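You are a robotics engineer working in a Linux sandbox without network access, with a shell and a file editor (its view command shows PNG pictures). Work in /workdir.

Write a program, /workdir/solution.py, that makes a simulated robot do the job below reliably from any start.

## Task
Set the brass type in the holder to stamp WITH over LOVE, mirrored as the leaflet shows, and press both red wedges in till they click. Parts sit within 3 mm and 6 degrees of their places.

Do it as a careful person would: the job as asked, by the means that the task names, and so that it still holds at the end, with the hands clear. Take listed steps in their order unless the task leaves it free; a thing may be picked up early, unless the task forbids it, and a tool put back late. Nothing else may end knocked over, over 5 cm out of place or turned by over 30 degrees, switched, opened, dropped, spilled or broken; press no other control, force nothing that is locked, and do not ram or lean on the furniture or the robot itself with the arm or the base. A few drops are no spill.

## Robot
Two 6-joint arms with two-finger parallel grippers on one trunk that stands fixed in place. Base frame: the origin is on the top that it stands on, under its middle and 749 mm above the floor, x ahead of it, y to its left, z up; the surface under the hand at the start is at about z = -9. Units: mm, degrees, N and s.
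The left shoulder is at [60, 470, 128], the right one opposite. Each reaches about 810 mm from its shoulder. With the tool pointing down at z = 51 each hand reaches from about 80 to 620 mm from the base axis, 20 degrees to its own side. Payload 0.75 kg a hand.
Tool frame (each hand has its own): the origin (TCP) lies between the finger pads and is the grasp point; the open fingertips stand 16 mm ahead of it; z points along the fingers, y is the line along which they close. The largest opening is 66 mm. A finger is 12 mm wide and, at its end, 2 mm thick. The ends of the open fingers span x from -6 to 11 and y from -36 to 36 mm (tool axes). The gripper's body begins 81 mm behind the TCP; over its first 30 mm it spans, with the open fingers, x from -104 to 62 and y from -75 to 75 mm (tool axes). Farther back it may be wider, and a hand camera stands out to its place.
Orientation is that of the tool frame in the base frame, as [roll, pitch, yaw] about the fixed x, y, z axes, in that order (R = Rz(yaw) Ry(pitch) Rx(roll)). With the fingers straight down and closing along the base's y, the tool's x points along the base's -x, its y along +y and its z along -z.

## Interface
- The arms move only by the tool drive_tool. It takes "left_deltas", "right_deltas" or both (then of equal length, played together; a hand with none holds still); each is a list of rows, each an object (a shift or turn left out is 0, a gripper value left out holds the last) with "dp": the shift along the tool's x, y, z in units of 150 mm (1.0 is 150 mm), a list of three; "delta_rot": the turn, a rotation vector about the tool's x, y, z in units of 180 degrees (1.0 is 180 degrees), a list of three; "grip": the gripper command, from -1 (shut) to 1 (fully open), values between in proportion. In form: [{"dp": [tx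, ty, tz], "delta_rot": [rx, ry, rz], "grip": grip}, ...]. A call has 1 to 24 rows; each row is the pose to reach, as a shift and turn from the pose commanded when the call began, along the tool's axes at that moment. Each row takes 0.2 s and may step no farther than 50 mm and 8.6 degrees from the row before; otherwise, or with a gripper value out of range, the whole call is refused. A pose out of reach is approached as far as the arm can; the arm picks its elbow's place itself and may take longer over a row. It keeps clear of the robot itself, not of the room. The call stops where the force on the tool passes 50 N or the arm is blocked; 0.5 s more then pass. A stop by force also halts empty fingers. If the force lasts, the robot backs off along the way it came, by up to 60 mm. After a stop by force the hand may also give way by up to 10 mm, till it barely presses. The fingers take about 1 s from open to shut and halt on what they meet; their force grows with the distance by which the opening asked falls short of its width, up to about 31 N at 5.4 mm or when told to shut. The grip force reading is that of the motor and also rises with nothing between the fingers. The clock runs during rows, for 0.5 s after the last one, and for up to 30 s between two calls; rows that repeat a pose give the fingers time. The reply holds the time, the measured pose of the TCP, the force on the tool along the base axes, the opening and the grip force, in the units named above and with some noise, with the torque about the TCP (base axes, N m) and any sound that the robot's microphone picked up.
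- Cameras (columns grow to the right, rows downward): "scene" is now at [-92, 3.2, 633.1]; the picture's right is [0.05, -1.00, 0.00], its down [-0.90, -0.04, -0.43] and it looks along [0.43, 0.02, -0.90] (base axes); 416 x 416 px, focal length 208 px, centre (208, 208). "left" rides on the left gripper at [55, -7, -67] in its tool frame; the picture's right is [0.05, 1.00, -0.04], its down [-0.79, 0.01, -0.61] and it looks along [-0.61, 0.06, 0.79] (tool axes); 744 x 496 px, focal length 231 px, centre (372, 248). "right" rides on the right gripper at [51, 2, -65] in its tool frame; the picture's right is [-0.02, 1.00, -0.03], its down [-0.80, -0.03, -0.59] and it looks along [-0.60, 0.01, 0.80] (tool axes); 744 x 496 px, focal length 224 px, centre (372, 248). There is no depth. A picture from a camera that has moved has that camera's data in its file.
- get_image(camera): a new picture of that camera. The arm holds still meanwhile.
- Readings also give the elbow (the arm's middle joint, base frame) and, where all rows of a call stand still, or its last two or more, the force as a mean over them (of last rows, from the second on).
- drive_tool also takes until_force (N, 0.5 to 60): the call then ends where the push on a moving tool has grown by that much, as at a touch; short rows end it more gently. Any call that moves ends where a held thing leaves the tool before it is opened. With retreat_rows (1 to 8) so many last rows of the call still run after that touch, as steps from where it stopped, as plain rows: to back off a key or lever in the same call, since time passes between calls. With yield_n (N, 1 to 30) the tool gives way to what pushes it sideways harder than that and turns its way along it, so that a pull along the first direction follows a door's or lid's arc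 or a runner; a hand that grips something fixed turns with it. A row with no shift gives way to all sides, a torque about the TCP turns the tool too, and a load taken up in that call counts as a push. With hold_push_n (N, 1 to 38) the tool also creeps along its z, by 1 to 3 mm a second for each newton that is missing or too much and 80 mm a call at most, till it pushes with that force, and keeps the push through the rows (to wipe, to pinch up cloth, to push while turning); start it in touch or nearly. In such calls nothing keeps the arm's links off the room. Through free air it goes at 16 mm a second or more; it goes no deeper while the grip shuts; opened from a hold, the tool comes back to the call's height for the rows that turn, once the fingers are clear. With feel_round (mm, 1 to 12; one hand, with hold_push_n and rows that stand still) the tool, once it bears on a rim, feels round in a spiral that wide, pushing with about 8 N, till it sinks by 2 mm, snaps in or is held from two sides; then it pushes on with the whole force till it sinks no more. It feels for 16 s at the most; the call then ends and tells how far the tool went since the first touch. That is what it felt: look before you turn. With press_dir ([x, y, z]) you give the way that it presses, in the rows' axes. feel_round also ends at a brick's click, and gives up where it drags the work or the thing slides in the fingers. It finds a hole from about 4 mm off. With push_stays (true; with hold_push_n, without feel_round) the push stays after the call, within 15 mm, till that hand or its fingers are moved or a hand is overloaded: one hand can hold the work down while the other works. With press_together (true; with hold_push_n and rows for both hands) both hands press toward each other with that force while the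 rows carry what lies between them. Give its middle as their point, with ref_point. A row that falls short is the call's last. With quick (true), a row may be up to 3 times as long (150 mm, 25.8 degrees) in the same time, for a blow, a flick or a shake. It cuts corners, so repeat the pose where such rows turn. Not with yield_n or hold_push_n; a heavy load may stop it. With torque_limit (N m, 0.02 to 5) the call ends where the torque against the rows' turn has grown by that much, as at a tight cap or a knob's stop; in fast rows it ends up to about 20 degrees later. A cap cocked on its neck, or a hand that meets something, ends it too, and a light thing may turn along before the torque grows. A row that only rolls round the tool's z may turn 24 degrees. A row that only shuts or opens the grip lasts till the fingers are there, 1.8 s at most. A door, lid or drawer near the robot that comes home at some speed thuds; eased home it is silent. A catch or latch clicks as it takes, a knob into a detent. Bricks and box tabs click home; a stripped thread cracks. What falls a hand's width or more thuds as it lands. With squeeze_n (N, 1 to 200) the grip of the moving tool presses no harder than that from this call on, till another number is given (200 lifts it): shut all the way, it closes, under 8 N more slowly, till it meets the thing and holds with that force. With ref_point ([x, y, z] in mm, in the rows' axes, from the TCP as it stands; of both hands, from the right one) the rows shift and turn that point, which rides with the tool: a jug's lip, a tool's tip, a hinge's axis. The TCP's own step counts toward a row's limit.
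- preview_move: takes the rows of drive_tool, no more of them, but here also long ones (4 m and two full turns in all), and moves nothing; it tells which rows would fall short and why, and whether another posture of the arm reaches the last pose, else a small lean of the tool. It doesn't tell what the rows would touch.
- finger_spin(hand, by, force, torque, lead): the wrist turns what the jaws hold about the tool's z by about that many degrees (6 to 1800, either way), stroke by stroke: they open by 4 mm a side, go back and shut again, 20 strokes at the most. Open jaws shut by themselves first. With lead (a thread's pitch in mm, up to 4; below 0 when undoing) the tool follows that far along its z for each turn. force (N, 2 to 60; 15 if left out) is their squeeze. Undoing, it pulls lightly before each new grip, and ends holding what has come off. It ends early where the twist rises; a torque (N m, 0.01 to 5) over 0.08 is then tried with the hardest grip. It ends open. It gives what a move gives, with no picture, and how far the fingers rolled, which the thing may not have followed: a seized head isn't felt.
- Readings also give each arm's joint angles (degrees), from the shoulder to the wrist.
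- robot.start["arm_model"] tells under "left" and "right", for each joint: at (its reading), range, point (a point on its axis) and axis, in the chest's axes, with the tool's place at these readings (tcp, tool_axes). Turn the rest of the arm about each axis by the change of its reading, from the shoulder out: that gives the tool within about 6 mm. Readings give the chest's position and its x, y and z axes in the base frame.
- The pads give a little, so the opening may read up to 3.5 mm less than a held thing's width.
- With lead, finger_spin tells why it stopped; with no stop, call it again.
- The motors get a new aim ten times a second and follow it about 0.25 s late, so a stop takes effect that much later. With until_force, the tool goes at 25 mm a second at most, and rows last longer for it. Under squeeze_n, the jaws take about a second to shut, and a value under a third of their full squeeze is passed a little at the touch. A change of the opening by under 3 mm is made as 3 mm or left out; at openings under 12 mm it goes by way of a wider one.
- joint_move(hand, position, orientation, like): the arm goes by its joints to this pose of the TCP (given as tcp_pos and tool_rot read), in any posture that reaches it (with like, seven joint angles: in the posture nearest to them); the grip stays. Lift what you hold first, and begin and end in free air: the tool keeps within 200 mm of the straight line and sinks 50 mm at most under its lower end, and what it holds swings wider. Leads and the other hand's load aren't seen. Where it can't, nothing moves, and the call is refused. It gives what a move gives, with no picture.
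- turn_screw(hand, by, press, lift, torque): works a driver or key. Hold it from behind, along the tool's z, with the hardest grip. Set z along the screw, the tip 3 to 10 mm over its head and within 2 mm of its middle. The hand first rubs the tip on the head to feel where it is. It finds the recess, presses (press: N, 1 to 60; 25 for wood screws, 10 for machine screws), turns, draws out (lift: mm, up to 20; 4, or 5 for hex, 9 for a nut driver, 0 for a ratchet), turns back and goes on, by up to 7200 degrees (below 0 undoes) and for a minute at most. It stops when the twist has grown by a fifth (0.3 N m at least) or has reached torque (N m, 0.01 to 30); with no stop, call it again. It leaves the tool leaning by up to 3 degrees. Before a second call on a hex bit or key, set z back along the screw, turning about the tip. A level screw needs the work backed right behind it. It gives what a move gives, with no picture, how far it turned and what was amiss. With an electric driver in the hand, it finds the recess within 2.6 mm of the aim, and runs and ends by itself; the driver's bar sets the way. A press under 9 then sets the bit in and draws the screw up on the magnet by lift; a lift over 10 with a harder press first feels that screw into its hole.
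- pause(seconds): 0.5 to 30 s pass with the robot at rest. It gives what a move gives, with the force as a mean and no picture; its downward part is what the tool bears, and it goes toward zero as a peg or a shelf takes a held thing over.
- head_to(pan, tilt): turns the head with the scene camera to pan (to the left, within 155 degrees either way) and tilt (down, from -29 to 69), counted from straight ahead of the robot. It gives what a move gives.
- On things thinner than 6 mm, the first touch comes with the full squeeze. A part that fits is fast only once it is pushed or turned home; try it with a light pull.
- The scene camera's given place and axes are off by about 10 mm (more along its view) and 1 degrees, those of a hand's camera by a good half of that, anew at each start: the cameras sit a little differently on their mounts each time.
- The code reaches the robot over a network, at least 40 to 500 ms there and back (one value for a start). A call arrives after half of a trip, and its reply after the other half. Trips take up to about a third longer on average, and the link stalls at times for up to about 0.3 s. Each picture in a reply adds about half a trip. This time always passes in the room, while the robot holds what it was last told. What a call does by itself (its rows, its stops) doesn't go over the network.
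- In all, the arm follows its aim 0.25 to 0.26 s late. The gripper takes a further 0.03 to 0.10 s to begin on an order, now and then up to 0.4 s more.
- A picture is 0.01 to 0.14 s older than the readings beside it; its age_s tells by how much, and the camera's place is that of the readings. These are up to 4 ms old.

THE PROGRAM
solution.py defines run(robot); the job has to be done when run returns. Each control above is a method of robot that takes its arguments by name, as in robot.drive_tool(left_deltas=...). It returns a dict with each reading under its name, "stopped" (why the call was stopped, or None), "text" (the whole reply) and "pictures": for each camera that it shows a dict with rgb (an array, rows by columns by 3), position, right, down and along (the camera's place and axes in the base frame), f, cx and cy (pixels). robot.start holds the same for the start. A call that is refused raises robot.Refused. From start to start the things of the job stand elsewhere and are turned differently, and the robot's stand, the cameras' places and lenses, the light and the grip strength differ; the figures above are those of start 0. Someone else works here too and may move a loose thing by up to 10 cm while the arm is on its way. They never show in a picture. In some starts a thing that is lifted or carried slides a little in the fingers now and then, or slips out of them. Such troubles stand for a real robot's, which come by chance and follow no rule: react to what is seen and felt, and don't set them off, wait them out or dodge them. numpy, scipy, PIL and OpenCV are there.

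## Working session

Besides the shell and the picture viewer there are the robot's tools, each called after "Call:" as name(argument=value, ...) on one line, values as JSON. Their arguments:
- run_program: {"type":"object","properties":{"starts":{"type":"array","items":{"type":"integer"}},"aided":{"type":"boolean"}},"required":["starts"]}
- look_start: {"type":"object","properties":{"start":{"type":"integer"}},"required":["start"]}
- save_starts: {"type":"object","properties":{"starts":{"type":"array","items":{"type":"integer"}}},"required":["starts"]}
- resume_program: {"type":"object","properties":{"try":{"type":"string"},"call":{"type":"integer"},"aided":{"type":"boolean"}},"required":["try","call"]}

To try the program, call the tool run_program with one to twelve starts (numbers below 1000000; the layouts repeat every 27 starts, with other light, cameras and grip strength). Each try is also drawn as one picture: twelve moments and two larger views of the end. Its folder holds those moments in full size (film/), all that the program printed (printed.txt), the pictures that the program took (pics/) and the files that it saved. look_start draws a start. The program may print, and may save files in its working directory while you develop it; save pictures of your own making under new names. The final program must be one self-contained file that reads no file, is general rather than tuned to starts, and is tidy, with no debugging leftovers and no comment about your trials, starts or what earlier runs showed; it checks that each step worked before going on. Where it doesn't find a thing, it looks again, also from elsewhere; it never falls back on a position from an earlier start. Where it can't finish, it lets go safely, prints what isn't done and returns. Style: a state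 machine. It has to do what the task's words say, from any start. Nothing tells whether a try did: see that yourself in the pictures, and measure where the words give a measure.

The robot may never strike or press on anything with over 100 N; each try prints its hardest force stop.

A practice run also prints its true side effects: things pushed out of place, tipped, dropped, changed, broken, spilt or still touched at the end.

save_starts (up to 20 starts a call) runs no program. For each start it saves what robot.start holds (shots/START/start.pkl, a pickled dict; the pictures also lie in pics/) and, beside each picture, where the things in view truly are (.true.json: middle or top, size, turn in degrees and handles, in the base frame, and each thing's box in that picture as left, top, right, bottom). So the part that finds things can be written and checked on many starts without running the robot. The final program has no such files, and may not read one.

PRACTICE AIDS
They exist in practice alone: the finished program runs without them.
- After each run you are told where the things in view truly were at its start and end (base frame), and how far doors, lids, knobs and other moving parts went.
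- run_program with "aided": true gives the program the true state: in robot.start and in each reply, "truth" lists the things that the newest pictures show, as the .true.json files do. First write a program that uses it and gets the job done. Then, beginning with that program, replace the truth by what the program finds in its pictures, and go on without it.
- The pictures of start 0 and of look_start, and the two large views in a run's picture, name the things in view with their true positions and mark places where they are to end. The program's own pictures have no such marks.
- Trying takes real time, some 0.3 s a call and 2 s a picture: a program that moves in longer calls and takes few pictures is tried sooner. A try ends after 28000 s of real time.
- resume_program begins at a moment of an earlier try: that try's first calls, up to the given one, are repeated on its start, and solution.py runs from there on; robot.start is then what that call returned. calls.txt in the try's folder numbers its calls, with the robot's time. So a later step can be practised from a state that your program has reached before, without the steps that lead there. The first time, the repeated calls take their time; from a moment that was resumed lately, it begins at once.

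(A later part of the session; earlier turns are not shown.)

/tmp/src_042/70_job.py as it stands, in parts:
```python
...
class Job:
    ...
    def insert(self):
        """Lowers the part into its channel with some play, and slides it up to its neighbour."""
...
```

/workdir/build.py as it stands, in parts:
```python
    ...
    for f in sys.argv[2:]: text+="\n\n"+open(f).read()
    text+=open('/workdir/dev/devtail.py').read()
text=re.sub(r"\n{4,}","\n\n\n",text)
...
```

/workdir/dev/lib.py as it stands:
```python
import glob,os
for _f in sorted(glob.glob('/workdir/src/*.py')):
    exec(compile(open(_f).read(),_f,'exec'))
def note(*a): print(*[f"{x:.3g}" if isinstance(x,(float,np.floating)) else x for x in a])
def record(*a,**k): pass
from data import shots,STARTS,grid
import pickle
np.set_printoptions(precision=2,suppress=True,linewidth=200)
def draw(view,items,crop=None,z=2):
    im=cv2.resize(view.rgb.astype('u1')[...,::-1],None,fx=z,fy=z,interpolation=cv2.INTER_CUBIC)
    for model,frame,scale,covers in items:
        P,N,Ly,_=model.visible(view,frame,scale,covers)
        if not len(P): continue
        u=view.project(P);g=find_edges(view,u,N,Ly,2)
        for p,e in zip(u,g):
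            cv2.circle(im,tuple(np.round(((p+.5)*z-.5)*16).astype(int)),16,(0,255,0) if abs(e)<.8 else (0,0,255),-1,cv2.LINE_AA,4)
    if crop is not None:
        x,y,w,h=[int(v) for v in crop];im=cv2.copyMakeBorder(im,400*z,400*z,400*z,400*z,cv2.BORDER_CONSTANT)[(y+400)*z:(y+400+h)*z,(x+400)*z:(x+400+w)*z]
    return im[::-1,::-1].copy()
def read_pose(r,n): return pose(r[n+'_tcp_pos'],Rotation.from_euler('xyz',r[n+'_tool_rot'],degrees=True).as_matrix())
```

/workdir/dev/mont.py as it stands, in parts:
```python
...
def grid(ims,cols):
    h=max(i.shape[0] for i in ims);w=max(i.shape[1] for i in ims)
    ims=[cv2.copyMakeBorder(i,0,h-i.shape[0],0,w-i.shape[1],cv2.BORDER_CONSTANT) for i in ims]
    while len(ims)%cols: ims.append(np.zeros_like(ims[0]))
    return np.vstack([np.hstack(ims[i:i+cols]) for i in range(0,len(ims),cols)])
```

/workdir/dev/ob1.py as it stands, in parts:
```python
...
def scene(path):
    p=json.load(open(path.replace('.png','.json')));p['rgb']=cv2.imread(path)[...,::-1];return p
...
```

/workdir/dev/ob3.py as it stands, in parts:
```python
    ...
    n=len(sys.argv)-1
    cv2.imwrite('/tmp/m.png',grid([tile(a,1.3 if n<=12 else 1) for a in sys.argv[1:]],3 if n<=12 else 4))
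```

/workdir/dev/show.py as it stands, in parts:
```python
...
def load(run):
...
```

Call:
run_program(starts=[227,228,229,230,231,232,233,234,235])

```text
start 227: the program ran to its end; ended at 804 s after 374 calls; force stops 0; side effects: none; picture: runs/043_start227/film.png
truly, at the start (base frame, mm): letter w type middle [376.0, 338.0, 7.0], turned 39.0 degrees; letter i type middle [313.0, -225.0, 7.0], turned 4.0 degrees; letter t type middle [352.0, 417.0, 7.0], turned 69.0 degrees; letter h type middle [230.0, -140.0, 7.0], turned 2.0 degrees; letter l type middle [288.0, 265.0, 7.0], turned 127.0 degrees; letter o type middle [252.0, 409.0, 7.0], turned -72.0 degrees; letter v type middle [235.0, -256.0, 7.0], turned 168.0 degrees; letter e type middle [240.0, -194.0, 7.0], turned -108.0 degrees; locking wedge middle [501.0, 127.0, -1.0], turned 73.0 degrees; locking wedge middle [315.0, -285.0, 6.0], turned -65.0 degrees; letter f type middle [323.0, -131.0, 6.0], turned -92.0 degrees; wooden type tray middle [275.0, -202.0, -5.0], turned -92.0 degrees; letter a type middle [279.0, 336.0, 7.0], turned -76.0 degrees; letter n type middle [384.0, 289.0, 7.0], turned -76.0 degrees; wooden type tray middle [323.0, 348.0, -5.0], turned -76.0 degrees; type setting leaflet middle [626.0, -11.0, 130.0], turned -96.0 degrees
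truly, at the end (base frame, mm): letter w type middle [387.0, -4.0, 15.0], turned -96.0 degrees; letter i type middle [389.0, 19.0, 15.0], turned -96.0 degrees; letter t type middle [391.0, 35.0, 15.0], turned -96.0 degrees; letter h type middle [393.0, 58.0, 15.0], turned -96.0 degrees; letter l type middle [336.0, -4.0, 15.0], turned -96.0 degrees; letter o type middle [338.0, 18.0, 15.0], turned -96.0 degrees; letter v type middle [340.0, 43.0, 15.0], turned -96.0 degrees; letter e type middle [343.0, 66.0, 15.0], turned -96.0 degrees; locking wedge middle [345.0, 85.0, 14.0], turned 84.0 degrees; locking wedge middle [396.0, 80.0, 14.0], turned -97.0 degrees; letter a type middle [279.0, 336.0, 7.0], turned -76.0 degrees; wooden type tray middle [323.0, 348.0, -5.0], turned -76.0 degrees; letter n type middle [384.0, 289.0, 7.0], turned -76.0 degrees; wooden type tray middle [275.0, -201.0, -5.0], turned -92.0 degrees; letter f type middle [323.0, -131.0, 6.0], turned -92.0 degrees; framed proof middle [620.0, -403.0, 37.0], turned -84.0 degrees
PICK: the wedge is no longer where it was

start 228: the program ran to its end; ended at 718 s after 366 calls; force stops 0; side effects: none; picture: runs/043_start228/film.png
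truly, at the start (base frame, mm): letter w type middle [327.0, 328.0, 11.0], turned -69.0 degrees; letter i type middle [364.0, -249.0, 11.0], turned -164.0 degrees; letter t type middle [378.0, -320.0, 11.0], turned -78.0 degrees; letter h type middle [223.0, 411.0, 11.0], turned 156.0 degrees; letter l type middle [337.0, 420.0, 11.0], turned 23.0 degrees; letter o type middle [329.0, -329.0, 11.0], turned -113.0 degrees; letter v type middle [295.0, -179.0, 11.0], turned 102.0 degrees; letter e type middle [258.0, 273.0, 11.0], turned -80.0 degrees; locking wedge middle [156.0, 24.0, 2.0], turned -9.0 degrees; locking wedge middle [286.0, -257.0, 10.0], turned -105.0 degrees; letter f type middle [372.0, -159.0, 10.0], turned -84.0 degrees; glue bottle middle [207.0, 154.0, 80.0], turned 67.0 degrees; wooden type tray middle [338.0, -241.0, -1.0], turned -84.0 degrees; letter n type middle [321.0, 272.0, 11.0], turned -88.0 degrees; letter a type middle [235.0, 347.0, 11.0], turned -88.0 degrees; type setting leaflet middle [612.0, 41.0, 132.0], turned -88.0 degrees
truly, at the end (base frame, mm): letter w type middle [381.0, 14.0, 17.0], turned -84.0 degrees; letter i type middle [379.0, 34.0, 17.0], turned -84.0 degrees; letter t type middle [377.0, 50.0, 17.0], turned -84.0 degrees; letter h type middle [375.0, 70.0, 17.0], turned 96.0 degrees; letter l type middle [336.0, 4.0, 17.0], turned -84.0 degrees; letter o type middle [333.0, 24.0, 17.0], turned 96.0 degrees; letter v type middle [330.0, 47.0, 17.0], turned -84.0 degrees; letter e type middle [329.0, 68.0, 17.0], turned -83.0 degrees; locking wedge middle [327.0, 85.0, 16.0], turned 96.0 degrees; locking wedge middle [373.0, 90.0, 16.0], turned -84.0 degrees; letter a type middle [235.0, 347.0, 11.0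], turned -88.0 degrees; wooden type tray middle [276.0, 349.0, -1.0], turned -88.0 degrees; letter n type middle [321.0, 272.0, 11.0], turned -88.0 degrees; wooden type tray middle [338.0, -241.0, -1.0], turned -84.0 degrees; glue bottle middle [207.0, 154.0, 80.0], turned 67.0 degrees; letter f type middle [372.0, -159.0, 10.0], turned -84.0 degrees

start 229: the program ran to its end; ended at 833 s after 396 calls; force stops 0; side effects: none; picture: runs/043_start229/film.png
truly, at the start (base frame, mm): letter w type middle [297.0, 279.0, 14.0], turned -144.0 degrees; letter i type middle [106.0, -225.0, 14.0], turned -41.0 degrees; letter t type middle [190.0, 278.0, 14.0], turned -10.0 degrees; letter h type middle [219.0, 400.0, 14.0], turned 128.0 degrees; letter l type middle [309.0, 345.0, 14.0], turned -125.0 degrees; letter o type middle [43.0, -171.0, 14.0], turned -51.0 degrees; letter v type middle [77.0, -308.0, 14.0], turned 163.0 degrees; letter e type middle [40.0, -228.0, 14.0], turned -54.0 degrees; locking wedge middle [328.0, 42.0, 5.0], turned -49.0 degrees; locking wedge middle [160.0, -282.0, 13.0], turned -110.0 degrees; framed proof middle [435.0, -310.0, 44.0], turned -106.0 degrees; letter a type middle [214.0, 324.0, 12.0], turned -103.0 degrees; wooden type tray middle [257.0, 314.0, 1.0], turned -103.0 degrees; letter n type middle [283.0, 235.0, 14.0], turned -103.0 degrees; glue remover bottle middle [457.0, 495.0, 109.0], turned -31.0 degrees; type setting leaflet middle [482.0, 61.0, 123.0], turned -91.0 degrees
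truly, at the end (base frame, mm): letter w type middle [241.0, 26.0, 21.0], turned -91.0 degrees; letter i type middle [241.0, 48.0, 21.0], turned 89.0 degrees; letter t type middle [242.0, 65.0, 21.0], turned -91.0 degrees; letter h type middle [242.0, 88.0, 21.0], turned 89.0 degrees; letter l type middle [190.0, 21.0, 21.0], turned -91.0 degrees; letter o type middle [190.0, 43.0, 21.0], turned -91.0 degrees; letter v type middle [191.0, 68.0, 21.0], turned -91.0 degrees; letter e type middle [191.0, 91.0, 21.0], turned -91.0 degrees; locking wedge middle [191.0, 111.0, 21.0], turned 89.0 degrees; locking wedge middle [242.0, 110.0, 21.0], turned 89.0 degrees; glue remover bottle middle [457.0, 495.0, 109.0], turned -31.0 degrees; letter a type middle [214.0, 324.0, 12.0], turned -103.0 degrees; wooden type tray middle [257.0, 314.0, 1.0], turned -103.0 degrees; framed proof middle [435.0, -310.0, 44.0], turned -106.0 degrees; letter n type middle [283.0, 235.0, 14.0], turned -103.0 degrees; wooden type tray middle [90.0, -223.0, 1.0], turned -81.0 degrees
EXAMINE: the right arm was stopped: out of reach
EXAMINE: the right arm was stopped: out of reach
RECOVER: the right arm was stopped: out of reach

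start 230: the program ran to its end; ended at 691 s after 365 calls; force stops 0; side effects: none; picture: runs/043_start230/film.png
truly, at the start (base frame, mm): letter w type middle [340.0, 358.0, 14.0], turned -16.0 degrees; letter i type middle [344.0, -267.0, 14.0], turned -177.0 degrees; letter t type middle [303.0, 401.0, 14.0], turned -157.0 degrees; letter h type middle [294.0, -329.0, 14.0], turned -116.0 degrees; letter l type middle [273.0, -288.0, 14.0], turned -69.0 degrees; letter o type middle [263.0, -179.0, 14.0], turned 174.0 degrees; letter v type middle [227.0, 379.0, 14.0], turned 145.0 degrees; letter e type middle [278.0, 235.0, 14.0], turned -166.0 degrees; locking wedge middle [376.0, 25.0, 6.0], turned -83.0 degrees; locking wedge middle [380.0, -304.0, 13.0], turned -150.0 degrees; wooden type tray middle [315.0, -262.0, 2.0], turned -72.0 degrees; framed proof middle [593.0, -324.0, 46.0], turned -117.0 degrees; glue bottle middle [153.0, 205.0, 84.0], turned -128.0 degrees; letter a type middle [262.0, 318.0, 14.0], turned -76.0 degrees; letter n type middle [362.0, 264.0, 15.0], turned -76.0 degrees; wooden type tray middle [303.0, 328.0, 2.0], turned -76.0 degrees
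truly, at the end (base frame, mm): letter w type middle [325.0, 14.0, 22.0], turned -87.0 degrees; letter i type middle [325.0, 35.0, 22.0], turned 93.0 degrees; letter t type middle [323.0, 52.0, 22.0], turned -87.0 degrees; letter h type middle [322.0, 73.0, 22.0], turned 93.0 degrees; letter l type middle [277.0, 7.0, 22.0], turned -87.0 degrees; letter o type middle [276.0, 27.0, 22.0], turned -87.0 degrees; letter v type middle [276.0, 52.0, 22.0], turned -87.0 degrees; letter e type middle [274.0, 74.0, 22.0], turned -88.0 degrees; locking wedge middle [273.0, 92.0, 21.0], turned -88.0 degrees; locking wedge middle [322.0, 94.0, 21.0], turned 92.0 degrees; glue bottle middle [405.0, 560.0, 84.0], turned 78.0 degrees; letter a type middle [262.0, 318.0, 14.0], turned -76.0 degrees; glue remover bottle middle [515.0, 457.0, 110.0], turned -101.0 degrees; wooden type tray middle [303.0, 328.0, 2.0], turned -76.0 degrees; letter n type middle [362.0, 264.0, 15.0], turned -76.0 degrees; wooden type tray middle [315.0, -262.0, 2.0], turned -72.0 degrees

start 231: the program ran to its end; ended at 625 s after 342 calls; force stops 0; side effects: none; picture: runs/043_start231/film.png
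truly, at the start (base frame, mm): letter w type middle [335.0, 302.0, 10.0], turned -154.0 degrees; letter i type middle [378.0, -285.0, 10.0], turned 148.0 degrees; letter t type middle [283.0, -191.0, 10.0], turned -24.0 degrees; letter h type middle [262.0, 365.0, 10.0], turned 134.0 degrees; letter l type middle [324.0, 346.0, 10.0], turned -51.0 degrees; letter o type middle [260.0, 205.0, 10.0], turned -160.0 degrees; letter v type middle [290.0, -364.0, 10.0], turned 170.0 degrees; letter e type middle [299.0, -282.0, 10.0], turned -162.0 degrees; locking wedge middle [364.0, 17.0, 1.0], turned -157.0 degrees; locking wedge middle [367.0, -366.0, 9.0], turned 99.0 degrees; letter n type middle [325.0, 214.0, 11.0], turned -95.0 degrees; letter f type middle [367.0, -206.0, 11.0], turned -88.0 degrees; glue bottle middle [150.0, -220.0, 80.0], turned -131.0 degrees; letter a type middle [245.0, 294.0, 11.0], turned -95.0 degrees; wooden type tray middle [288.0, 291.0, -1.0], turned -95.0 degrees; wooden type tray middle [326.0, -281.0, -1.0], turned -88.0 degrees
truly, at the end (base frame, mm): letter w type middle [316.0, -16.0, 16.0], turned -91.0 degrees; letter i type middle [316.0, 4.0, 16.0], turned 89.0 degrees; letter t type middle [316.0, 19.0, 16.0], turned -91.0 degrees; letter h type middle [317.0, 40.0, 16.0], turned 89.0 degrees; letter l type middle [270.0, -20.0, 16.0], turned -91.0 degrees; letter o type middle [271.0, 0.0, 16.0], turned 89.0 degrees; letter v type middle [271.0, 22.0, 16.0], turned -91.0 degrees; letter e type middle [272.0, 43.0, 16.0], turned -92.0 degrees; locking wedge middle [272.0, 60.0, 15.0], turned 89.0 degrees; locking wedge middle [317.0, 59.0, 15.0], turned -91.0 degrees; letter a type middle [245.0, 294.0, 11.0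], turned -95.0 degrees; wooden type tray middle [288.0, 291.0, -1.0], turned -95.0 degrees; wooden type tray middle [326.0, -281.0, -1.0], turned -88.0 degrees; glue bottle middle [150.0, -220.0, 80.0], turned -131.0 degrees; letter n type middle [325.0, 214.0, 11.0], turned -95.0 degrees; framed proof middle [517.0, -329.0, 44.0], turned -91.0 degrees
PICK: the fingers didn't get round the I

start 232: the program ran to its end; ended at 657 s after 334 calls; force stops 0; side effects: none; picture: runs/043_start232/film.png
truly, at the start (base frame, mm): letter w type middle [345.0, 324.0, 10.0], turned 50.0 degrees; letter i type middle [321.0, -229.0, 10.0], turned 166.0 degrees; letter t type middle [234.0, 404.0, 10.0], turned 119.0 degrees; letter h type middle [217.0, -324.0, 10.0], turned -102.0 degrees; letter l type middle [350.0, 423.0, 10.0], turned 43.0 degrees; letter o type middle [253.0, 278.0, 10.0], turned 175.0 degrees; letter v type middle [211.0, -141.0, 10.0], turned 124.0 degrees; letter e type middle [229.0, -198.0, 10.0], turned -175.0 degrees; locking wedge middle [121.0, 71.0, 1.0], turned 177.0 degrees; locking wedge middle [330.0, -282.0, 10.0], turned 39.0 degrees; letter a type middle [244.0, 341.0, 11.0], turned -84.0 degrees; wooden type tray middle [290.0, 346.0, -2.0], turned -84.0 degrees; letter n type middle [346.0, 271.0, 9.0], turned -84.0 degrees; letter f type middle [308.0, -139.0, 10.0], turned -85.0 degrees; glue remover bottle middle [524.0, 478.0, 105.0], turned -22.0 degrees; type setting leaflet middle [548.0, 113.0, 131.0], turned -84.0 degrees
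truly, at the end (base frame, mm): letter w type middle [315.0, 31.0, 18.0], turned -84.0 degrees; letter i type middle [312.0, 53.0, 18.0], turned 96.0 degrees; letter t type middle [311.0, 70.0, 18.0], turned -84.0 degrees; letter h type middle [308.0, 92.0, 18.0], turned 96.0 degrees; letter l type middle [265.0, 20.0, 18.0], turned -84.0 degrees; letter o type middle [263.0, 42.0, 18.0], turned 96.0 degrees; letter v type middle [260.0, 67.0, 18.0], turned -84.0 degrees; letter e type middle [258.0, 89.0, 18.0], turned -84.0 degrees; locking wedge middle [256.0, 108.0, 17.0], turned 96.0 degrees; locking wedge middle [306.0, 113.0, 17.0], turned -82.0 degrees; letter a type middle [244.0, 341.0, 11.0], turned -84.0 degrees; wooden type tray middle [290.0, 346.0, -2.0], turned -84.0 degrees; glue remover bottle middle [524.0, 478.0, 105.0], turned -22.0 degrees; letter n type middle [346.0, 271.0, 9.0], turned -84.0 degrees; wooden type tray middle [268.0, -222.0, -2.0], turned -85.0 degrees; letter f type middle [308.0, -139.0, 10.0], turned -85.0 degrees

start 233: the program ran to its end; ended at 675 s after 334 calls; force stops 0; side effects: none; picture: runs/043_start233/film.png
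truly, at the start (base frame, mm): letter w type middle [295.0, 269.0, 13.0], turned 167.0 degrees; letter i type middle [325.0, -278.0, 13.0], turned -81.0 degrees; letter t type middle [163.0, 212.0, 13.0], turned 123.0 degrees; letter h type middle [254.0, -231.0, 13.0], turned -11.0 degrees; letter l type middle [250.0, -287.0, 13.0], turned 102.0 degrees; letter o type middle [209.0, 377.0, 13.0], turned -154.0 degrees; letter v type middle [239.0, -348.0, 13.0], turned 154.0 degrees; letter e type middle [306.0, -375.0, 13.0], turned 134.0 degrees; locking wedge middle [442.0, 202.0, 4.0], turned -21.0 degrees; locking wedge middle [320.0, 340.0, 12.0], turned -32.0 degrees; letter n type middle [265.0, 207.0, 12.0], turned -107.0 degrees; wooden type tray middle [242.0, 290.0, 0.0], turned -107.0 degrees; letter f type middle [340.0, -222.0, 12.0], turned -94.0 degrees; letter a type middle [198.0, 303.0, 12.0], turned -107.0 degrees; type setting leaflet middle [607.0, -12.0, 136.0], turned -91.0 degrees; wooden type tray middle [289.0, -292.0, 0.0], turned -94.0 degrees
truly, at the end (base frame, mm): letter w type middle [362.0, -49.0, 21.0], turned -91.0 degrees; letter i type middle [363.0, -27.0, 21.0], turned -91.0 degrees; letter t type middle [364.0, -9.0, 21.0], turned -91.0 degrees; letter h type middle [364.0, 14.0, 21.0], turned -91.0 degrees; letter l type middle [311.0, -54.0, 21.0], turned -91.0 degrees; letter o type middle [311.0, -31.0, 21.0], turned -91.0 degrees; letter v type middle [312.0, -6.0, 21.0], turned -91.0 degrees; letter e type middle [313.0, 17.0, 21.0], turned -91.0 degrees; locking wedge middle [313.0, 37.0, 20.0], turned 89.0 degrees; locking wedge middle [364.0, 36.0, 20.0], turned 88.0 degrees; glue bottle middle [389.0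, 525.0, 82.0], turned -10.0 degrees; letter a type middle [198.0, 303.0, 12.0], turned -107.0 degrees; wooden type tray middle [289.0, -292.0, 0.0], turned -94.0 degrees; wooden type tray middle [242.0, 290.0, 0.0], turned -107.0 degrees; letter f type middle [340.0, -222.0, 12.0], turned -94.0 degrees; letter n type middle [265.0, 207.0, 12.0], turned -107.0 degrees
PICK: the wedge is no longer where it was

start 234: the program ran to its end; ended at 724 s after 372 calls; force stops 0; side effects: none; picture: runs/043_start234/film.png
truly, at the start (base frame, mm): letter w type middle [315.0, 341.0, 15.0], turned 107.0 degrees; letter i type middle [291.0, -251.0, 15.0], turned 164.0 degrees; letter t type middle [208.0, -140.0, 15.0], turned -95.0 degrees; letter h type middle [267.0, 384.0, 15.0], turned 67.0 degrees; letter l type middle [223.0, -206.0, 15.0], turned -137.0 degrees; letter o type middle [255.0, 277.0, 15.0], turned 142.0 degrees; letter v type middle [199.0, -306.0, 15.0], turned -156.0 degrees; letter e type middle [343.0, 389.0, 15.0], turned -113.0 degrees; locking wedge middle [225.0, 150.0, 6.0], turned -12.0 degrees; locking wedge middle [306.0, -291.0, 14.0], turned -61.0 degrees; glue bottle middle [438.0, -197.0, 84.0], turned 47.0 degrees; letter f type middle [292.0, -154.0, 14.0], turned -90.0 degrees; wooden type tray middle [249.0, -226.0, 2.0], turned -90.0 degrees; glue bottle middle [464.0, -359.0, 84.0], turned 51.0 degrees; type setting leaflet middle [532.0, 134.0, 136.0], turned -92.0 degrees; letter n type middle [323.0, 256.0, 15.0], turned -100.0 degrees
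truly, at the end (base frame, mm): letter w type middle [329.0, 9.0, 22.0], turned -89.0 degrees; letter i type middle [329.0, 31.0, 22.0], turned 91.0 degrees; letter t type middle [329.0, 48.0, 22.0], turned -89.0 degrees; letter h type middle [328.0, 70.0, 22.0], turned 91.0 degrees; letter l type middle [279.0, 3.0, 22.0], turned -89.0 degrees; letter o type middle [278.0, 25.0, 22.0], turned 91.0 degrees; letter v type middle [278.0, 50.0, 22.0], turned -89.0 degrees; letter e type middle [278.0, 72.0, 22.0], turned -89.0 degrees; locking wedge middle [278.0, 91.0, 22.0], turned 91.0 degrees; locking wedge middle [328.0, 92.0, 22.0], turned 90.0 degrees; glue bottle middle [464.0, -359.0, 84.0], turned 51.0 degrees; letter a type middle [251.0, 341.0, 15.0], turned -100.0 degrees; wooden type tray middle [293.0, 334.0, 2.0], turned -100.0 degrees; letter n type middle [323.0, 256.0, 15.0], turned -100.0 degrees; glue bottle middle [438.0, -197.0, 84.0], turned 47.0 degrees; wooden type tray middle [249.0, -225.0, 2.0], turned -90.0 degrees
PICK: the wedge is no longer where it was

start 235: the program ran to its end; ended at 683 s after 345 calls; force stops 0; side effects: none; picture: runs/043_start235/film.png
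truly, at the start (base frame, mm): letter w type middle [355.0, 316.0, 11.0], turned 5.0 degrees; letter i type middle [282.0, -187.0, 11.0], turned -117.0 degrees; letter t type middle [267.0, 231.0, 11.0], turned 66.0 degrees; letter h type middle [261.0, 382.0, 11.0], turned 132.0 degrees; letter l type middle [261.0, -267.0, 11.0], turned -15.0 degrees; letter o type middle [136.0, -229.0, 11.0], turned -170.0 degrees; letter v type middle [239.0, -74.0, 11.0], turned 49.0 degrees; letter e type middle [190.0, -131.0, 11.0], turned -146.0 degrees; locking wedge middle [489.0, 273.0, 2.0], turned -116.0 degrees; locking wedge middle [353.0, 391.0, 10.0], turned -120.0 degrees; letter f type middle [310.0, -135.0, 11.0], turned -117.0 degrees; wooden type tray middle [234.0, -177.0, -1.0], turned -117.0 degrees; letter a type middle [271.0, 303.0, 12.0], turned -93.0 degrees; letter n type middle [363.0, 225.0, 12.0], turned -93.0 degrees; wooden type tray middle [319.0, 300.0, -1.0], turned -93.0 degrees; type setting leaflet middle [624.0, 38.0, 122.0], turned -98.0 degrees
truly, at the end (base frame, mm): letter w type middle [380.0, -8.0, 18.0], turned -97.0 degrees; letter i type middle [383.0, 12.0, 18.0], turned 83.0 degrees; letter t type middle [385.0, 28.0, 18.0], turned -97.0 degrees; letter h type middle [388.0, 48.0, 18.0], turned 83.0 degrees; letter l type middle [333.0, -8.0, 18.0], turned -97.0 degrees; letter o type middle [336.0, 12.0, 18.0], turned 83.0 degrees; letter v type middle [338.0, 35.0, 18.0], turned -97.0 degrees; letter e type middle [341.0, 56.0, 18.0], turned -97.0 degrees; locking wedge middle [343.0, 74.0, 17.0], turned 82.0 degrees; locking wedge middle [390.0, 69.0, 17.0], turned -97.0 degrees; glue bottle middle [413.0, 539.0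, 81.0], turned -118.0 degrees; letter a type middle [271.0, 303.0, 12.0], turned -93.0 degrees; glue remover bottle middle [525.0, 434.0, 107.0], turned 16.0 degrees; wooden type tray middle [319.0, 300.0, -1.0], turned -93.0 degrees; letter n type middle [363.0, 225.0, 12.0], turned -93.0 degrees; framed proof middle [552.0, -371.0, 46.0], turned -77.0 degrees
```

Call:
run_program(starts=[236,237,238,239,240,241,242,243,244])

```text
start 236: the program ran to its end; ended at 800 s after 353 calls; force stops 0; side effects: none; picture: runs/044_start236/film.png
truly, at the start (base frame, mm): letter w type middle [323.0, 259.0, 8.0], turned 55.0 degrees; letter i type middle [336.0, -319.0, 8.0], turned -43.0 degrees; letter t type middle [288.0, -212.0, 8.0], turned -49.0 degrees; letter h type middle [219.0, -322.0, 8.0], turned -66.0 degrees; letter l type middle [263.0, -258.0, 8.0], turned -33.0 degrees; letter o type middle [358.0, 339.0, 8.0], turned 153.0 degrees; letter v type middle [263.0, 317.0, 8.0], turned 136.0 degrees; letter e type middle [250.0, 174.0, 8.0], turned -2.0 degrees; locking wedge middle [188.0, -91.0, -1.0], turned -34.0 degrees; locking wedge middle [314.0, -396.0, 7.0], turned 125.0 degrees; letter n type middle [337.0, 178.0, 7.0], turned -98.0 degrees; wooden type tray middle [301.0, 257.0, -5.0], turned -98.0 degrees; letter a type middle [254.0, 263.0, 8.0], turned -98.0 degrees; type setting leaflet middle [564.0, 59.0, 124.0], turned -92.0 degrees; letter f type middle [389.0, -249.0, 8.0], turned -116.0 degrees; wooden type tray middle [315.0, -294.0, -5.0], turned -116.0 degrees
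truly, at the end (base frame, mm): letter w type middle [360.0, -50.0, 15.0], turned -91.0 degrees; letter i type middle [361.0, -28.0, 15.0], turned 89.0 degrees; letter t type middle [361.0, -11.0, 15.0], turned -91.0 degrees; letter h type middle [362.0, 11.0, 15.0], turned -91.0 degrees; letter l type middle [310.0, -55.0, 15.0], turned -91.0 degrees; letter o type middle [310.0, -33.0, 15.0], turned 88.0 degrees; letter v type middle [311.0, -8.0, 15.0], turned -91.0 degrees; letter e type middle [311.0, 15.0, 15.0], turned -91.0 degrees; locking wedge middle [312.0, 34.0, 14.0], turned 89.0 degrees; locking wedge middle [362.0, 33.0, 14.0], turned 89.0 degrees; glue remover bottle middle [437.0, 476.0, 103.0], turned -15.0 degrees; wooden type tray middle [315.0, -294.0, -5.0], turned -116.0 degrees; letter a type middle [254.0, 263.0, 8.0], turned -98.0 degrees; wooden type tray middle [301.0, 256.0, -5.0], turned -98.0 degrees; letter f type middle [389.0, -249.0, 8.0], turned -116.0 degrees; framed proof middle [569.0, -371.0, 43.0], turned -145.0 degrees
PICK: the right arm was stopped: stopped in row 6 (right hand): the held thing left the tool; the commanded pose is now the measured one

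start 237: the program ran to its end; ended at 708 s after 379 calls; force stops 0; side effects: none; picture: runs/044_start237/film.png
truly, at the start (base frame, mm): letter w type middle [317.0, 248.0, 11.0], turned -85.0 degrees; letter i type middle [294.0, -264.0, 11.0], turned -161.0 degrees; letter t type middle [179.0, 250.0, 11.0], turned 115.0 degrees; letter h type middle [183.0, -367.0, 11.0], turned 119.0 degrees; letter l type middle [190.0, -290.0, 11.0], turned 78.0 degrees; letter o type middle [176.0, -209.0, 11.0], turned -99.0 degrees; letter v type middle [249.0, 352.0, 11.0], turned -138.0 degrees; letter e type middle [350.0, 336.0, 11.0], turned 176.0 degrees; locking wedge middle [348.0, -107.0, 3.0], turned -114.0 degrees; locking wedge middle [277.0, -344.0, 10.0], turned -34.0 degrees; type setting leaflet middle [540.0, 25.0, 117.0], turned -91.0 degrees; letter f type middle [286.0, -206.0, 11.0], turned -90.0 degrees; letter n type middle [277.0, 201.0, 11.0], turned -115.0 degrees; letter a type middle [227.0, 306.0, 12.0], turned -115.0 degrees; wooden type tray middle [268.0, 286.0, -1.0], turned -115.0 degrees; wooden type tray middle [241.0, -279.0, -1.0], turned -90.0 degrees
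truly, at the end (base frame, mm): letter w type middle [295.0, -56.0, 19.0], turned -96.0 degrees; letter i type middle [297.0, -34.0, 19.0], turned -96.0 degrees; letter t type middle [299.0, -18.0, 19.0], turned -96.0 degrees; letter h type middle [302.0, 4.0, 19.0], turned 84.0 degrees; letter l type middle [245.0, -56.0, 19.0], turned -96.0 degrees; letter o type middle [247.0, -34.0, 19.0], turned -96.0 degrees; letter v type middle [250.0, -10.0, 19.0], turned -96.0 degrees; letter e type middle [253.0, 12.0, 19.0], turned -96.0 degrees; locking wedge middle [255.0, 31.0, 18.0], turned 83.0 degrees; locking wedge middle [304.0, 25.0, 18.0], turned 84.0 degrees; glue bottle middle [368.0, -520.0, 81.0], turned 155.0 degrees; letter a type middle [227.0, 306.0, 12.0], turned -115.0 degrees; framed proof middle [476.0, -413.0, 45.0], turned -77.0 degrees; wooden type tray middle [268.0, 286.0, -1.0], turned -115.0 degrees; wooden type tray middle [241.0, -279.0, -1.0], turned -90.0 degrees; letter f type middle [286.0, -206.0, 11.0], turned -90.0 degrees

start 238: the program ran to its end; ended at 754 s after 359 calls; force stops 0; side effects: none; picture: runs/044_start238/film.png
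truly, at the start (base frame, mm): letter w type middle [336.0, 324.0, 10.0], turned 16.0 degrees; letter i type middle [296.0, -235.0, 10.0], turned 105.0 degrees; letter t type middle [219.0, -236.0, 10.0], turned 39.0 degrees; letter h type middle [167.0, -175.0, 10.0], turned -17.0 degrees; letter l type middle [233.0, 254.0, 10.0], turned -95.0 degrees; letter o type middle [206.0, 355.0, 10.0], turned 76.0 degrees; letter v type middle [193.0, -323.0, 10.0], turned -84.0 degrees; letter e type middle [295.0, -288.0, 10.0], turned -103.0 degrees; locking wedge middle [431.0, -153.0, 1.0], turned 40.0 degrees; locking wedge middle [306.0, 369.0, 9.0], turned -23.0 degrees; letter f type middle [275.0, -154.0, 10.0], turned -79.0 degrees; letter n type middle [334.0, 254.0, 9.0], turned -80.0 degrees; wooden type tray middle [245.0, -231.0, -2.0], turned -79.0 degrees; letter a type middle [235.0, 309.0, 10.0], turned -80.0 degrees; wooden type tray middle [279.0, 316.0, -2.0], turned -80.0 degrees; type setting leaflet middle [584.0, -6.0, 126.0], turned -89.0 degrees
truly, at the end (base frame, mm): letter w type middle [333.0, 4.0, 17.0], turned -89.0 degrees; letter i type middle [332.0, 25.0, 17.0], turned 91.0 degrees; letter t type middle [331.0, 41.0, 17.0], turned -89.0 degrees; letter h type middle [331.0, 63.0, 17.0], turned 92.0 degrees; letter l type middle [285.0, -2.0, 17.0], turned -89.0 degrees; letter o type middle [285.0, 19.0, 17.0], turned -89.0 degrees; letter v type middle [284.0, 42.0, 17.0], turned -89.0 degrees; letter e type middle [284.0, 64.0, 17.0], turned -89.0 degrees; locking wedge middle [283.0, 82.0, 16.0], turned 92.0 degrees; locking wedge middle [331.0, 83.0, 16.0], turned -89.0 degrees; glue bottle middle [356.0, 545.0, 80.0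], turned -84.0 degrees; letter a type middle [235.0, 309.0, 10.0], turned -80.0 degrees; wooden type tray middle [279.0, 316.0, -2.0], turned -80.0 degrees; glue remover bottle middle [527.0, 341.0, 106.0], turned 158.0 degrees; letter n type middle [334.0, 254.0, 9.0], turned -80.0 degrees; wooden type tray middle [245.0, -231.0, -2.0], turned -79.0 degrees

start 239: the program ran to its end; ended at 715 s after 368 calls; force stops 0; side effects: none; picture: runs/044_start239/film.png
truly, at the start (base frame, mm): letter w type middle [331.0, 306.0, 15.0], turned -107.0 degrees; letter i type middle [334.0, -284.0, 15.0], turned -77.0 degrees; letter t type middle [344.0, -327.0, 15.0], turned -80.0 degrees; letter h type middle [232.0, 356.0, 15.0], turned -92.0 degrees; letter l type middle [272.0, -281.0, 15.0], turned 168.0 degrees; letter o type middle [264.0, -383.0, 15.0], turned 35.0 degrees; letter v type middle [247.0, -208.0, 15.0], turned -25.0 degrees; letter e type middle [201.0, 238.0, 15.0], turned 43.0 degrees; locking wedge middle [238.0, 12.0, 7.0], turned 136.0 degrees; locking wedge middle [317.0, 354.0, 15.0], turned 41.0 degrees; letter f type middle [327.0, -189.0, 16.0], turned -76.0 degrees; wooden type tray middle [301.0, -274.0, 4.0], turned -76.0 degrees; type setting leaflet middle [568.0, 42.0, 139.0], turned -92.0 degrees; letter n type middle [316.0, 228.0, 16.0], turned -87.0 degrees; framed proof middle [593.0, -331.0, 52.0], turned -76.0 degrees; wooden type tray middle [267.0, 302.0, 4.0], turned -87.0 degrees
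truly, at the end (base frame, mm): letter w type middle [373.0, -22.0, 22.0], turned -90.0 degrees; letter i type middle [373.0, -2.0, 22.0], turned 90.0 degrees; letter t type middle [373.0, 13.0, 22.0], turned -90.0 degrees; letter h type middle [373.0, 33.0, 22.0], turned -90.0 degrees; letter l type middle [328.0, -27.0, 22.0], turned -90.0 degrees; letter o type middle [328.0, -8.0, 22.0], turned 90.0 degrees; letter v type middle [328.0, 15.0, 22.0], turned -90.0 degrees; letter e type middle [328.0, 35.0, 22.0], turned -90.0 degrees; locking wedge middle [328.0, 52.0, 21.0], turned -89.0 degrees; locking wedge middle [373.0, 52.0, 21.0], turned -90.0 degrees; glue bottle middle [352.0, 503.0, 86.0], turned 133.0 degrees; letter a type middle [222.0, 300.0, 15.0], turned -87.0 degrees; wooden type tray middle [267.0, 302.0, 4.0], turned -87.0 degrees; wooden type tray middle [301.0, -274.0, 4.0], turned -76.0 degrees; letter n type middle [316.0, 228.0, 16.0], turned -87.0 degrees; letter f type middle [327.0, -189.0, 16.0], turned -76.0 degrees
PICK: the right arm was stopped: stopped in row 8 (right hand): the held thing left the tool; the commanded pose is now the measured one

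start 240: the program ran to its end; ended at 736 s after 339 calls; force stops 0; side effects: none; picture: runs/044_start240/film.png
truly, at the start (base frame, mm): letter w type middle [340.0, 375.0, 15.0], turned 88.0 degrees; letter i type middle [361.0, -163.0, 15.0], turned -82.0 degrees; letter t type middle [338.0, 473.0, 15.0], turned -154.0 degrees; letter h type middle [258.0, -127.0, 15.0], turned 139.0 degrees; letter l type middle [262.0, -203.0, 15.0], turned -16.0 degrees; letter o type middle [245.0, 473.0, 15.0], turned -175.0 degrees; letter v type middle [283.0, -295.0, 15.0], turned -62.0 degrees; letter e type middle [215.0, 331.0, 15.0], turned 114.0 degrees; locking wedge middle [168.0, 207.0, 6.0], turned 110.0 degrees; locking wedge middle [365.0, -273.0, 14.0], turned 94.0 degrees; glue bottle middle [479.0, -391.0, 84.0], turned 158.0 degrees; glue remover bottle middle [513.0, 518.0, 110.0], turned 137.0 degrees; glue bottle middle [390.0, 599.0, 84.0], turned 25.0 degrees; letter n type middle [313.0, 314.0, 15.0], turned -94.0 degrees; wooden type tray middle [272.0, 393.0, 2.0], turned -94.0 degrees; letter a type middle [225.0, 397.0, 14.0], turned -94.0 degrees
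truly, at the end (base frame, mm): letter w type middle [312.0, 30.0, 22.0], turned -88.0 degrees; letter i type middle [311.0, 52.0, 22.0], turned -88.0 degrees; letter t type middle [311.0, 68.0, 22.0], turned -88.0 degrees; letter h type middle [310.0, 91.0, 22.0], turned -89.0 degrees; letter l type middle [262.0, 23.0, 22.0], turned -88.0 degrees; letter o type middle [261.0, 45.0, 22.0], turned 92.0 degrees; letter v type middle [261.0, 70.0, 22.0], turned -88.0 degrees; letter e type middle [260.0, 92.0, 22.0], turned -89.0 degrees; locking wedge middle [260.0, 111.0, 21.0], turned -88.0 degrees; locking wedge middle [310.0, 112.0, 21.0], turned -90.0 degrees; glue bottle middle [390.0, 599.0, 84.0], turned 25.0 degrees; letter a type middle [225.0, 397.0, 14.0], turned -94.0 degrees; glue bottle middle [479.0, -391.0, 84.0], turned 158.0 degrees; wooden type tray middle [272.0, 393.0, 2.0], turned -94.0 degrees; letter n type middle [313.0, 314.0, 15.0], turned -94.0 degrees; glue remover bottle middle [513.0, 518.0, 110.0], turned 137.0 degrees

start 241: the program ran to its end; ended at 821 s after 406 calls; force stops 0; side effects: none; picture: runs/044_start241/film.png
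truly, at the start (base frame, mm): letter w type middle [352.0, 383.0, 9.0], turned 119.0 degrees; letter i type middle [277.0, -180.0, 9.0], turned -68.0 degrees; letter t type middle [359.0, -260.0, 9.0], turned 66.0 degrees; letter h type middle [152.0, -190.0, 9.0], turned -101.0 degrees; letter l type middle [311.0, 476.0, 9.0], turned 98.0 degrees; letter o type middle [233.0, 465.0, 9.0], turned -75.0 degrees; letter v type middle [286.0, -294.0, 9.0], turned 138.0 degrees; letter e type middle [263.0, 314.0, 9.0], turned 28.0 degrees; locking wedge middle [407.0, -14.0, 0.0], turned -9.0 degrees; locking wedge middle [236.0, -216.0, 8.0], turned 134.0 degrees; letter f type middle [251.0, -125.0, 9.0], turned -52.0 degrees; wooden type tray middle [265.0, -216.0, -3.0], turned -52.0 degrees; letter n type middle [349.0, 313.0, 10.0], turned -81.0 degrees; letter a type middle [247.0, 378.0, 9.0], turned -81.0 degrees; wooden type tray middle [292.0, 385.0, -3.0], turned -81.0 degrees; type setting leaflet middle [583.0, 99.0, 119.0], turned -85.0 degrees
truly, at the end (base frame, mm): letter w type middle [340.0, 63.0, 15.0], turned -83.0 degrees; letter i type middle [338.0, 83.0, 15.0], turned -83.0 degrees; letter t type middle [335.0, 98.0, 15.0], turned -83.0 degrees; letter h type middle [333.0, 118.0, 15.0], turned -83.0 degrees; letter l type middle [295.0, 52.0, 15.0], turned -83.0 degrees; letter o type middle [293.0, 72.0, 15.0], turned -83.0 degrees; letter v type middle [289.0, 94.0, 15.0], turned -83.0 degrees; letter e type middle [288.0, 115.0, 15.0], turned -83.0 degrees; locking wedge middle [285.0, 132.0, 15.0], turned 98.0 degrees; locking wedge middle [331.0, 138.0, 15.0], turned 97.0 degrees; letter a type middle [247.0, 378.0, 9.0],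 turned -81.0 degrees; wooden type tray middle [292.0, 385.0, -3.0], turned -81.0 degrees; letter n type middle [349.0, 313.0, 10.0], turned -81.0 degrees; wooden type tray middle [265.0, -216.0, -3.0], turned -52.0 degrees; letter f type middle [251.0, -125.0, 9.0], turned -52.0 degrees
INSERT: the left arm was stopped: stopped in row 5 (left hand): the held thing left the tool; the commanded pose is now the measured one
PICK: the right arm was stopped: stopped in row 8 (right hand): the held thing left the tool; the commanded pose is now the measured one

start 242: the program ran to its end; ended at 817 s after 399 calls; force stops 0; side effects: none; picture: runs/044_start242/film.png
truly, at the start (base frame, mm): letter w type middle [325.0, 341.0, 7.0], turned -50.0 degrees; letter i type middle [327.0, -263.0, 7.0], turned -153.0 degrees; letter t type middle [256.0, 256.0, 7.0], turned 2.0 degrees; letter h type middle [267.0, -326.0, 7.0], turned -166.0 degrees; letter l type middle [266.0, -247.0, 7.0], turned 133.0 degrees; letter o type middle [248.0, 451.0, 7.0], turned 5.0 degrees; letter v type middle [246.0, -196.0, 7.0], turned -63.0 degrees; letter e type middle [346.0, 429.0, 7.0], turned -165.0 degrees; locking wedge middle [178.0, 179.0, -2.0], turned -151.0 degrees; locking wedge middle [345.0, -339.0, 6.0], turned 85.0 degrees; letter n type middle [332.0, 278.0, 7.0], turned -94.0 degrees; letter f type middle [327.0, -168.0, 7.0], turned -79.0 degrees; wooden type tray middle [295.0, 361.0, -5.0], turned -94.0 degrees; type setting leaflet middle [547.0, 69.0, 132.0], turned -85.0 degrees; letter a type middle [253.0, 364.0, 8.0], turned -94.0 degrees; wooden type tray middle [300.0, -255.0, -5.0], turned -79.0 degrees
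truly, at the end (base frame, mm): letter w type middle [334.0, -8.0, 14.0], turned -89.0 degrees; letter i type middle [334.0, 12.0, 14.0], turned 91.0 degrees; letter t type middle [334.0, 28.0, 14.0], turned -89.0 degrees; letter h type middle [333.0, 49.0, 14.0], turned 91.0 degrees; letter l type middle [288.0, -14.0, 14.0], turned -89.0 degrees; letter o type middle [288.0, 6.0, 14.0], turned -89.0 degrees; letter v type middle [288.0, 29.0, 14.0], turned -89.0 degrees; letter e type middle [287.0, 51.0, 14.0], turned -89.0 degrees; locking wedge middle [287.0, 68.0, 13.0], turned 92.0 degrees; locking wedge middle [333.0, 69.0, 13.0], turned -89.0 degrees; letter a type middle [253.0, 364.0, 8.0], turned -94.0 degrees; glue remover bottle middle [489.0, -421.0, 103.0], turned 143.0 degrees; wooden type tray middle [295.0, 361.0, -5.0], turned -94.0 degrees; letter n type middle [332.0, 278.0, 7.0], turned -94.0 degrees; wooden type tray middle [301.0, -255.0, -5.0], turned -79.0 degrees; letter f type middle [327.0, -168.0, 7.0], turned -79.0 degrees
INSERT: the left arm was stopped: stopped in row 5 (left hand): the held thing left the tool; the commanded pose is now the measured one
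PICK: the left arm was stopped: stopped in row 8 (left hand): the held thing left the tool; the commanded pose is now the measured one

start 243: the program ran to its end; ended at 658 s after 332 calls; force stops 0; side effects: none; picture: runs/044_start243/film.png
truly, at the start (base frame, mm): letter w type middle [339.0, 341.0, 8.0], turned 14.0 degrees; letter i type middle [338.0, -258.0, 8.0], turned -118.0 degrees; letter t type middle [250.0, 419.0, 8.0], turned 175.0 degrees; letter h type middle [248.0, -228.0, 8.0], turned 98.0 degrees; letter l type middle [269.0, -291.0, 8.0], turned 153.0 degrees; letter o type middle [269.0, -361.0, 8.0], turned -166.0 degrees; letter v type middle [233.0, 279.0, 8.0], turned 35.0 degrees; letter e type middle [373.0, -330.0, 8.0], turned -100.0 degrees; locking wedge middle [443.0, 82.0, -1.0], turned -25.0 degrees; locking wedge middle [341.0, 411.0, 7.0], turned -95.0 degrees; glue remover bottle middle [502.0, 401.0, 104.0], turned 125.0 degrees; wooden type tray middle [270.0, 342.0, -5.0], turned -93.0 degrees; letter a type middle [222.0, 344.0, 7.0], turned -93.0 degrees; letter n type middle [315.0, 266.0, 7.0], turned -93.0 degrees; wooden type tray middle [311.0, -278.0, -5.0], turned -80.0 degrees; letter f type middle [346.0, -198.0, 8.0], turned -80.0 degrees
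truly, at the end (base frame, mm): letter w type middle [348.0, -8.0, 16.0], turned -89.0 degrees; letter i type middle [348.0, 14.0, 16.0], turned -89.0 degrees; letter t type middle [348.0, 30.0, 16.0], turned -89.0 degrees; letter h type middle [347.0, 53.0, 16.0], turned -89.0 degrees; letter l type middle [298.0, -15.0, 16.0], turned -89.0 degrees; letter o type middle [298.0, 7.0, 16.0], turned -89.0 degrees; letter v type middle [297.0, 32.0, 16.0], turned -89.0 degrees; letter e type middle [297.0, 55.0, 16.0], turned -89.0 degrees; locking wedge middle [297.0, 73.0, 15.0], turned 91.0 degrees; locking wedge middle [347.0, 74.0, 15.0], turned -89.0 degrees; glue remover bottle middle [502.0, 401.0, 104.0], turned 125.0 degrees; letter a type middle [222.0, 344.0, 7.0], turned -93.0 degrees; wooden type tray middle [270.0, 342.0, -5.0], turned -93.0 degrees; letter n type middle [315.0, 266.0, 7.0], turned -93.0 degrees; wooden type tray middle [311.0, -278.0, -5.0], turned -80.0 degrees; letter f type middle [346.0, -198.0, 8.0], turned -80.0 degrees

start 244: the program ran to its end; ended at 674 s after 338 calls; force stops 0; side effects: none; picture: runs/044_start244/film.png
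truly, at the start (base frame, mm): letter w type middle [361.0, 318.0, 9.0], turned -39.0 degrees; letter i type middle [384.0, -257.0, 9.0], turned 13.0 degrees; letter t type middle [224.0, -243.0, 9.0], turned 58.0 degrees; letter h type middle [360.0, -389.0, 9.0], turned -25.0 degrees; letter l type middle [284.0, -298.0, 9.0], turned 80.0 degrees; letter o type middle [275.0, 412.0, 9.0], turned -126.0 degrees; letter v type middle [282.0, 229.0, 9.0], turned -11.0 degrees; letter e type middle [410.0, -305.0, 9.0], turned 36.0 degrees; locking wedge middle [430.0, 17.0, 0.0], turned 62.0 degrees; locking wedge middle [324.0, 415.0, 8.0], turned 83.0 degrees; letter n type middle [358.0, 256.0, 9.0], turned -82.0 degrees; letter f type middle [316.0, -203.0, 9.0], turned -53.0 degrees; type setting leaflet middle [589.0, 131.0, 116.0], turned -83.0 degrees; letter a type middle [262.0, 324.0, 8.0], turned -82.0 degrees; wooden type tray middle [304.0, 330.0, -4.0], turned -82.0 degrees; wooden type tray middle [330.0, -294.0, -4.0], turned -53.0 degrees
truly, at the end (base frame, mm): letter w type middle [363.0, -2.0, 16.0], turned -84.0 degrees; letter i type middle [360.0, 20.0, 16.0], turned -84.0 degrees; letter t type middle [358.0, 37.0, 16.0], turned -84.0 degrees; letter h type middle [356.0, 60.0, 16.0], turned 96.0 degrees; letter l type middle [313.0, -12.0, 16.0], turned -84.0 degrees; letter o type middle [311.0, 9.0, 16.0], turned 96.0 degrees; letter v type middle [309.0, 34.0, 16.0], turned -85.0 degrees; letter e type middle [306.0, 57.0, 16.0], turned -84.0 degrees; locking wedge middle [304.0, 76.0, 15.0], turned 95.0 degrees; locking wedge middle [354.0, 81.0, 15.0], turned 96.0 degrees; letter a type middle [262.0, 324.0, 8.0], turned -82.0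 degrees; wooden type tray middle [304.0, 330.0, -4.0], turned -82.0 degrees; glue bottle middle [526.0, 449.0, 78.0], turned -126.0 degrees; wooden type tray middle [330.0, -294.0, -4.0], turned -53.0 degrees; glue remover bottle middle [553.0, -455.0, 104.0], turned -100.0 degrees; letter n type middle [358.0, 256.0, 9.0], turned -82.0 degrees
```

```bash
cd /workdir && python3 - <<'E'
import json,glob,numpy as np,os
fs=sorted(glob.glob('/workdir/runs/043_start229/pics/*.json'),key=lambda f:int(os.path.basename(f).split('_')[0]))
for f in fs:
    m=json.load(open(f));p=np.array(m['position']);n=int(os.path.basename(f).split('_')[0])
    if 'right' in f and p[0]<230 and p[1]<-60 and n>40: print(os.path.basename(f)[:-5],p.round().astype(int),np.round(m['along'],1),end=' | ')
E
```

```text
041_right [ 106 -218  194] [-0.2  0.3 -1. ] | 086_right [ 100 -261  141] [ 0.2  0.5 -0.9] | 089_right [ 128 -240  140] [-0.2  0.3 -0.9] | 091_right [ 130 -241  122] [-0.2  0.3 -0.9] | 093_right [ 132 -244  105] [-0.2  0.3 -0.9] | 097_right [ 133 -246  134] [-0.3  0.3 -0.9] | 169_right [ 152 -290  144] [ 0.3  0.1 -0.9] | 171_right [ 157 -298  141] [ 0.2  0.3 -0.9] | 173_right [ 154 -303  125] [ 0.2  0.3 -0.9] | 175_right [ 153 -306  109] [ 0.2  0.3 -0.9] | 179_right [ 152 -305  138] [ 0.2  0.3 -0.9] | 244_right [  25 -203  140] [ 0.3  0.4 -0.9] | 246_right [  75 -205  130] [-0.3  0.5 -0.8] | 248_right [  75 -207  113] [-0.3  0.5 -0.8] | 250_right [  75 -206   97] [-0.3  0.5 -0.8] | 253_right [  74 -208  125] [-0.3  0.5 -0.8] | 271_right [ 152 -237  103] [-0.7 -0.5 -0.5] | 273_right [ 134 -230  108] [-0.6 -0.6 -0.5] | 277_right [  20 -227  108] [ 0.4 -0.8 -0.5] | 279_right [ -99 -350  169] [ 0.9  0.1 -0.5] | 286_right [  21 -227  108] [ 0.4 -0.8 -0.5] | 288_right [ -99 -351  170] [ 0.9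  0.1 -0.5] | 296_right [  -1 -234  102] [ 0.6 -0.7 -0.5] | 299_right [  37 -290  140] [ 0.1  0.  -1. ] | 301_right [  50 -294  126] [ 0.1  0.  -1. ] | 304_right [  62 -298  114] [ 0.1  0.  -1. ] | 307_right [  61 -297  144] [ 0.1  0.  -1. ] | 316_right [ 211 -271  135] [ 0.3 -0.1 -0.9] | 342_right [  47 -262  138] [-0.   0.5 -0.9] | 344_right [  59 -248  139] [-0.2  0.4 -0.9] | 346_right [  59 -250  121] [-0.2  0.4 -0.9] | 348_right [  61 -253  105] [-0.2  0.4 -0.9] | 351_right [  61 -254  134] [-0.2  0.4 -0.9] | 353_right [ 226 -116  119] [ 0.1  0.4 -0.9] | 359_right [ 219 -115  134] [ 0.2  0.4 -0.9] | 
```

```bash
cd /workdir/dev && cat > /tmp/i229.py <<'E'
import sys;sys.path.insert(0,'/workdir/dev')
from ob1 import *
fs=sorted(glob.glob('/workdir/runs/043_start229/pics/*.png'),key=lambda f:int(os.path.basename(f).split('_')[0]))
ims=[]
for f in fs:
    n=int(os.path.basename(f).split('_')[0])
    if 262<n<302:
        m=scene(f);print(os.path.basename(f),np.round(m['position']),np.round(m['along'],2))
        im=cv2.resize(cv2.imread(f)[::-1,::-1],None,fx=.42,fy=.42,interpolation=cv2.INTER_AREA);cv2.putText(im,str(n),(2,12),0,.45,(255,255,0));ims.append(im)
cv2.imwrite('/tmp/m.png',grid(ims,4))
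E
python3 /tmp/i229.py; cat ../runs/039_start202/printed.txt
```

```text
266_right.png [189.  -5. 138.] [ 0.09  0.54 -0.84]
271_right.png [ 152. -237.  103.] [-0.69 -0.5  -0.52]
273_right.png [ 134. -230.  108.] [-0.59 -0.62 -0.52]
277_right.png [  20. -227.  108.] [ 0.42 -0.75 -0.51]
279_right.png [ -99. -350.  169.] [ 0.87  0.06 -0.49]
286_right.png [  21. -227.  108.] [ 0.42 -0.76 -0.5 ]
288_right.png [ -99. -351.  170.] [ 0.87  0.07 -0.49]
296_right.png [  -1. -234.  102.] [ 0.57 -0.65 -0.5 ]
299_right.png [  37. -290.  140.] [ 0.14  0.03 -0.99]
301_right.png [  50. -294.  126.] [ 0.13  0.02 -0.99]
```

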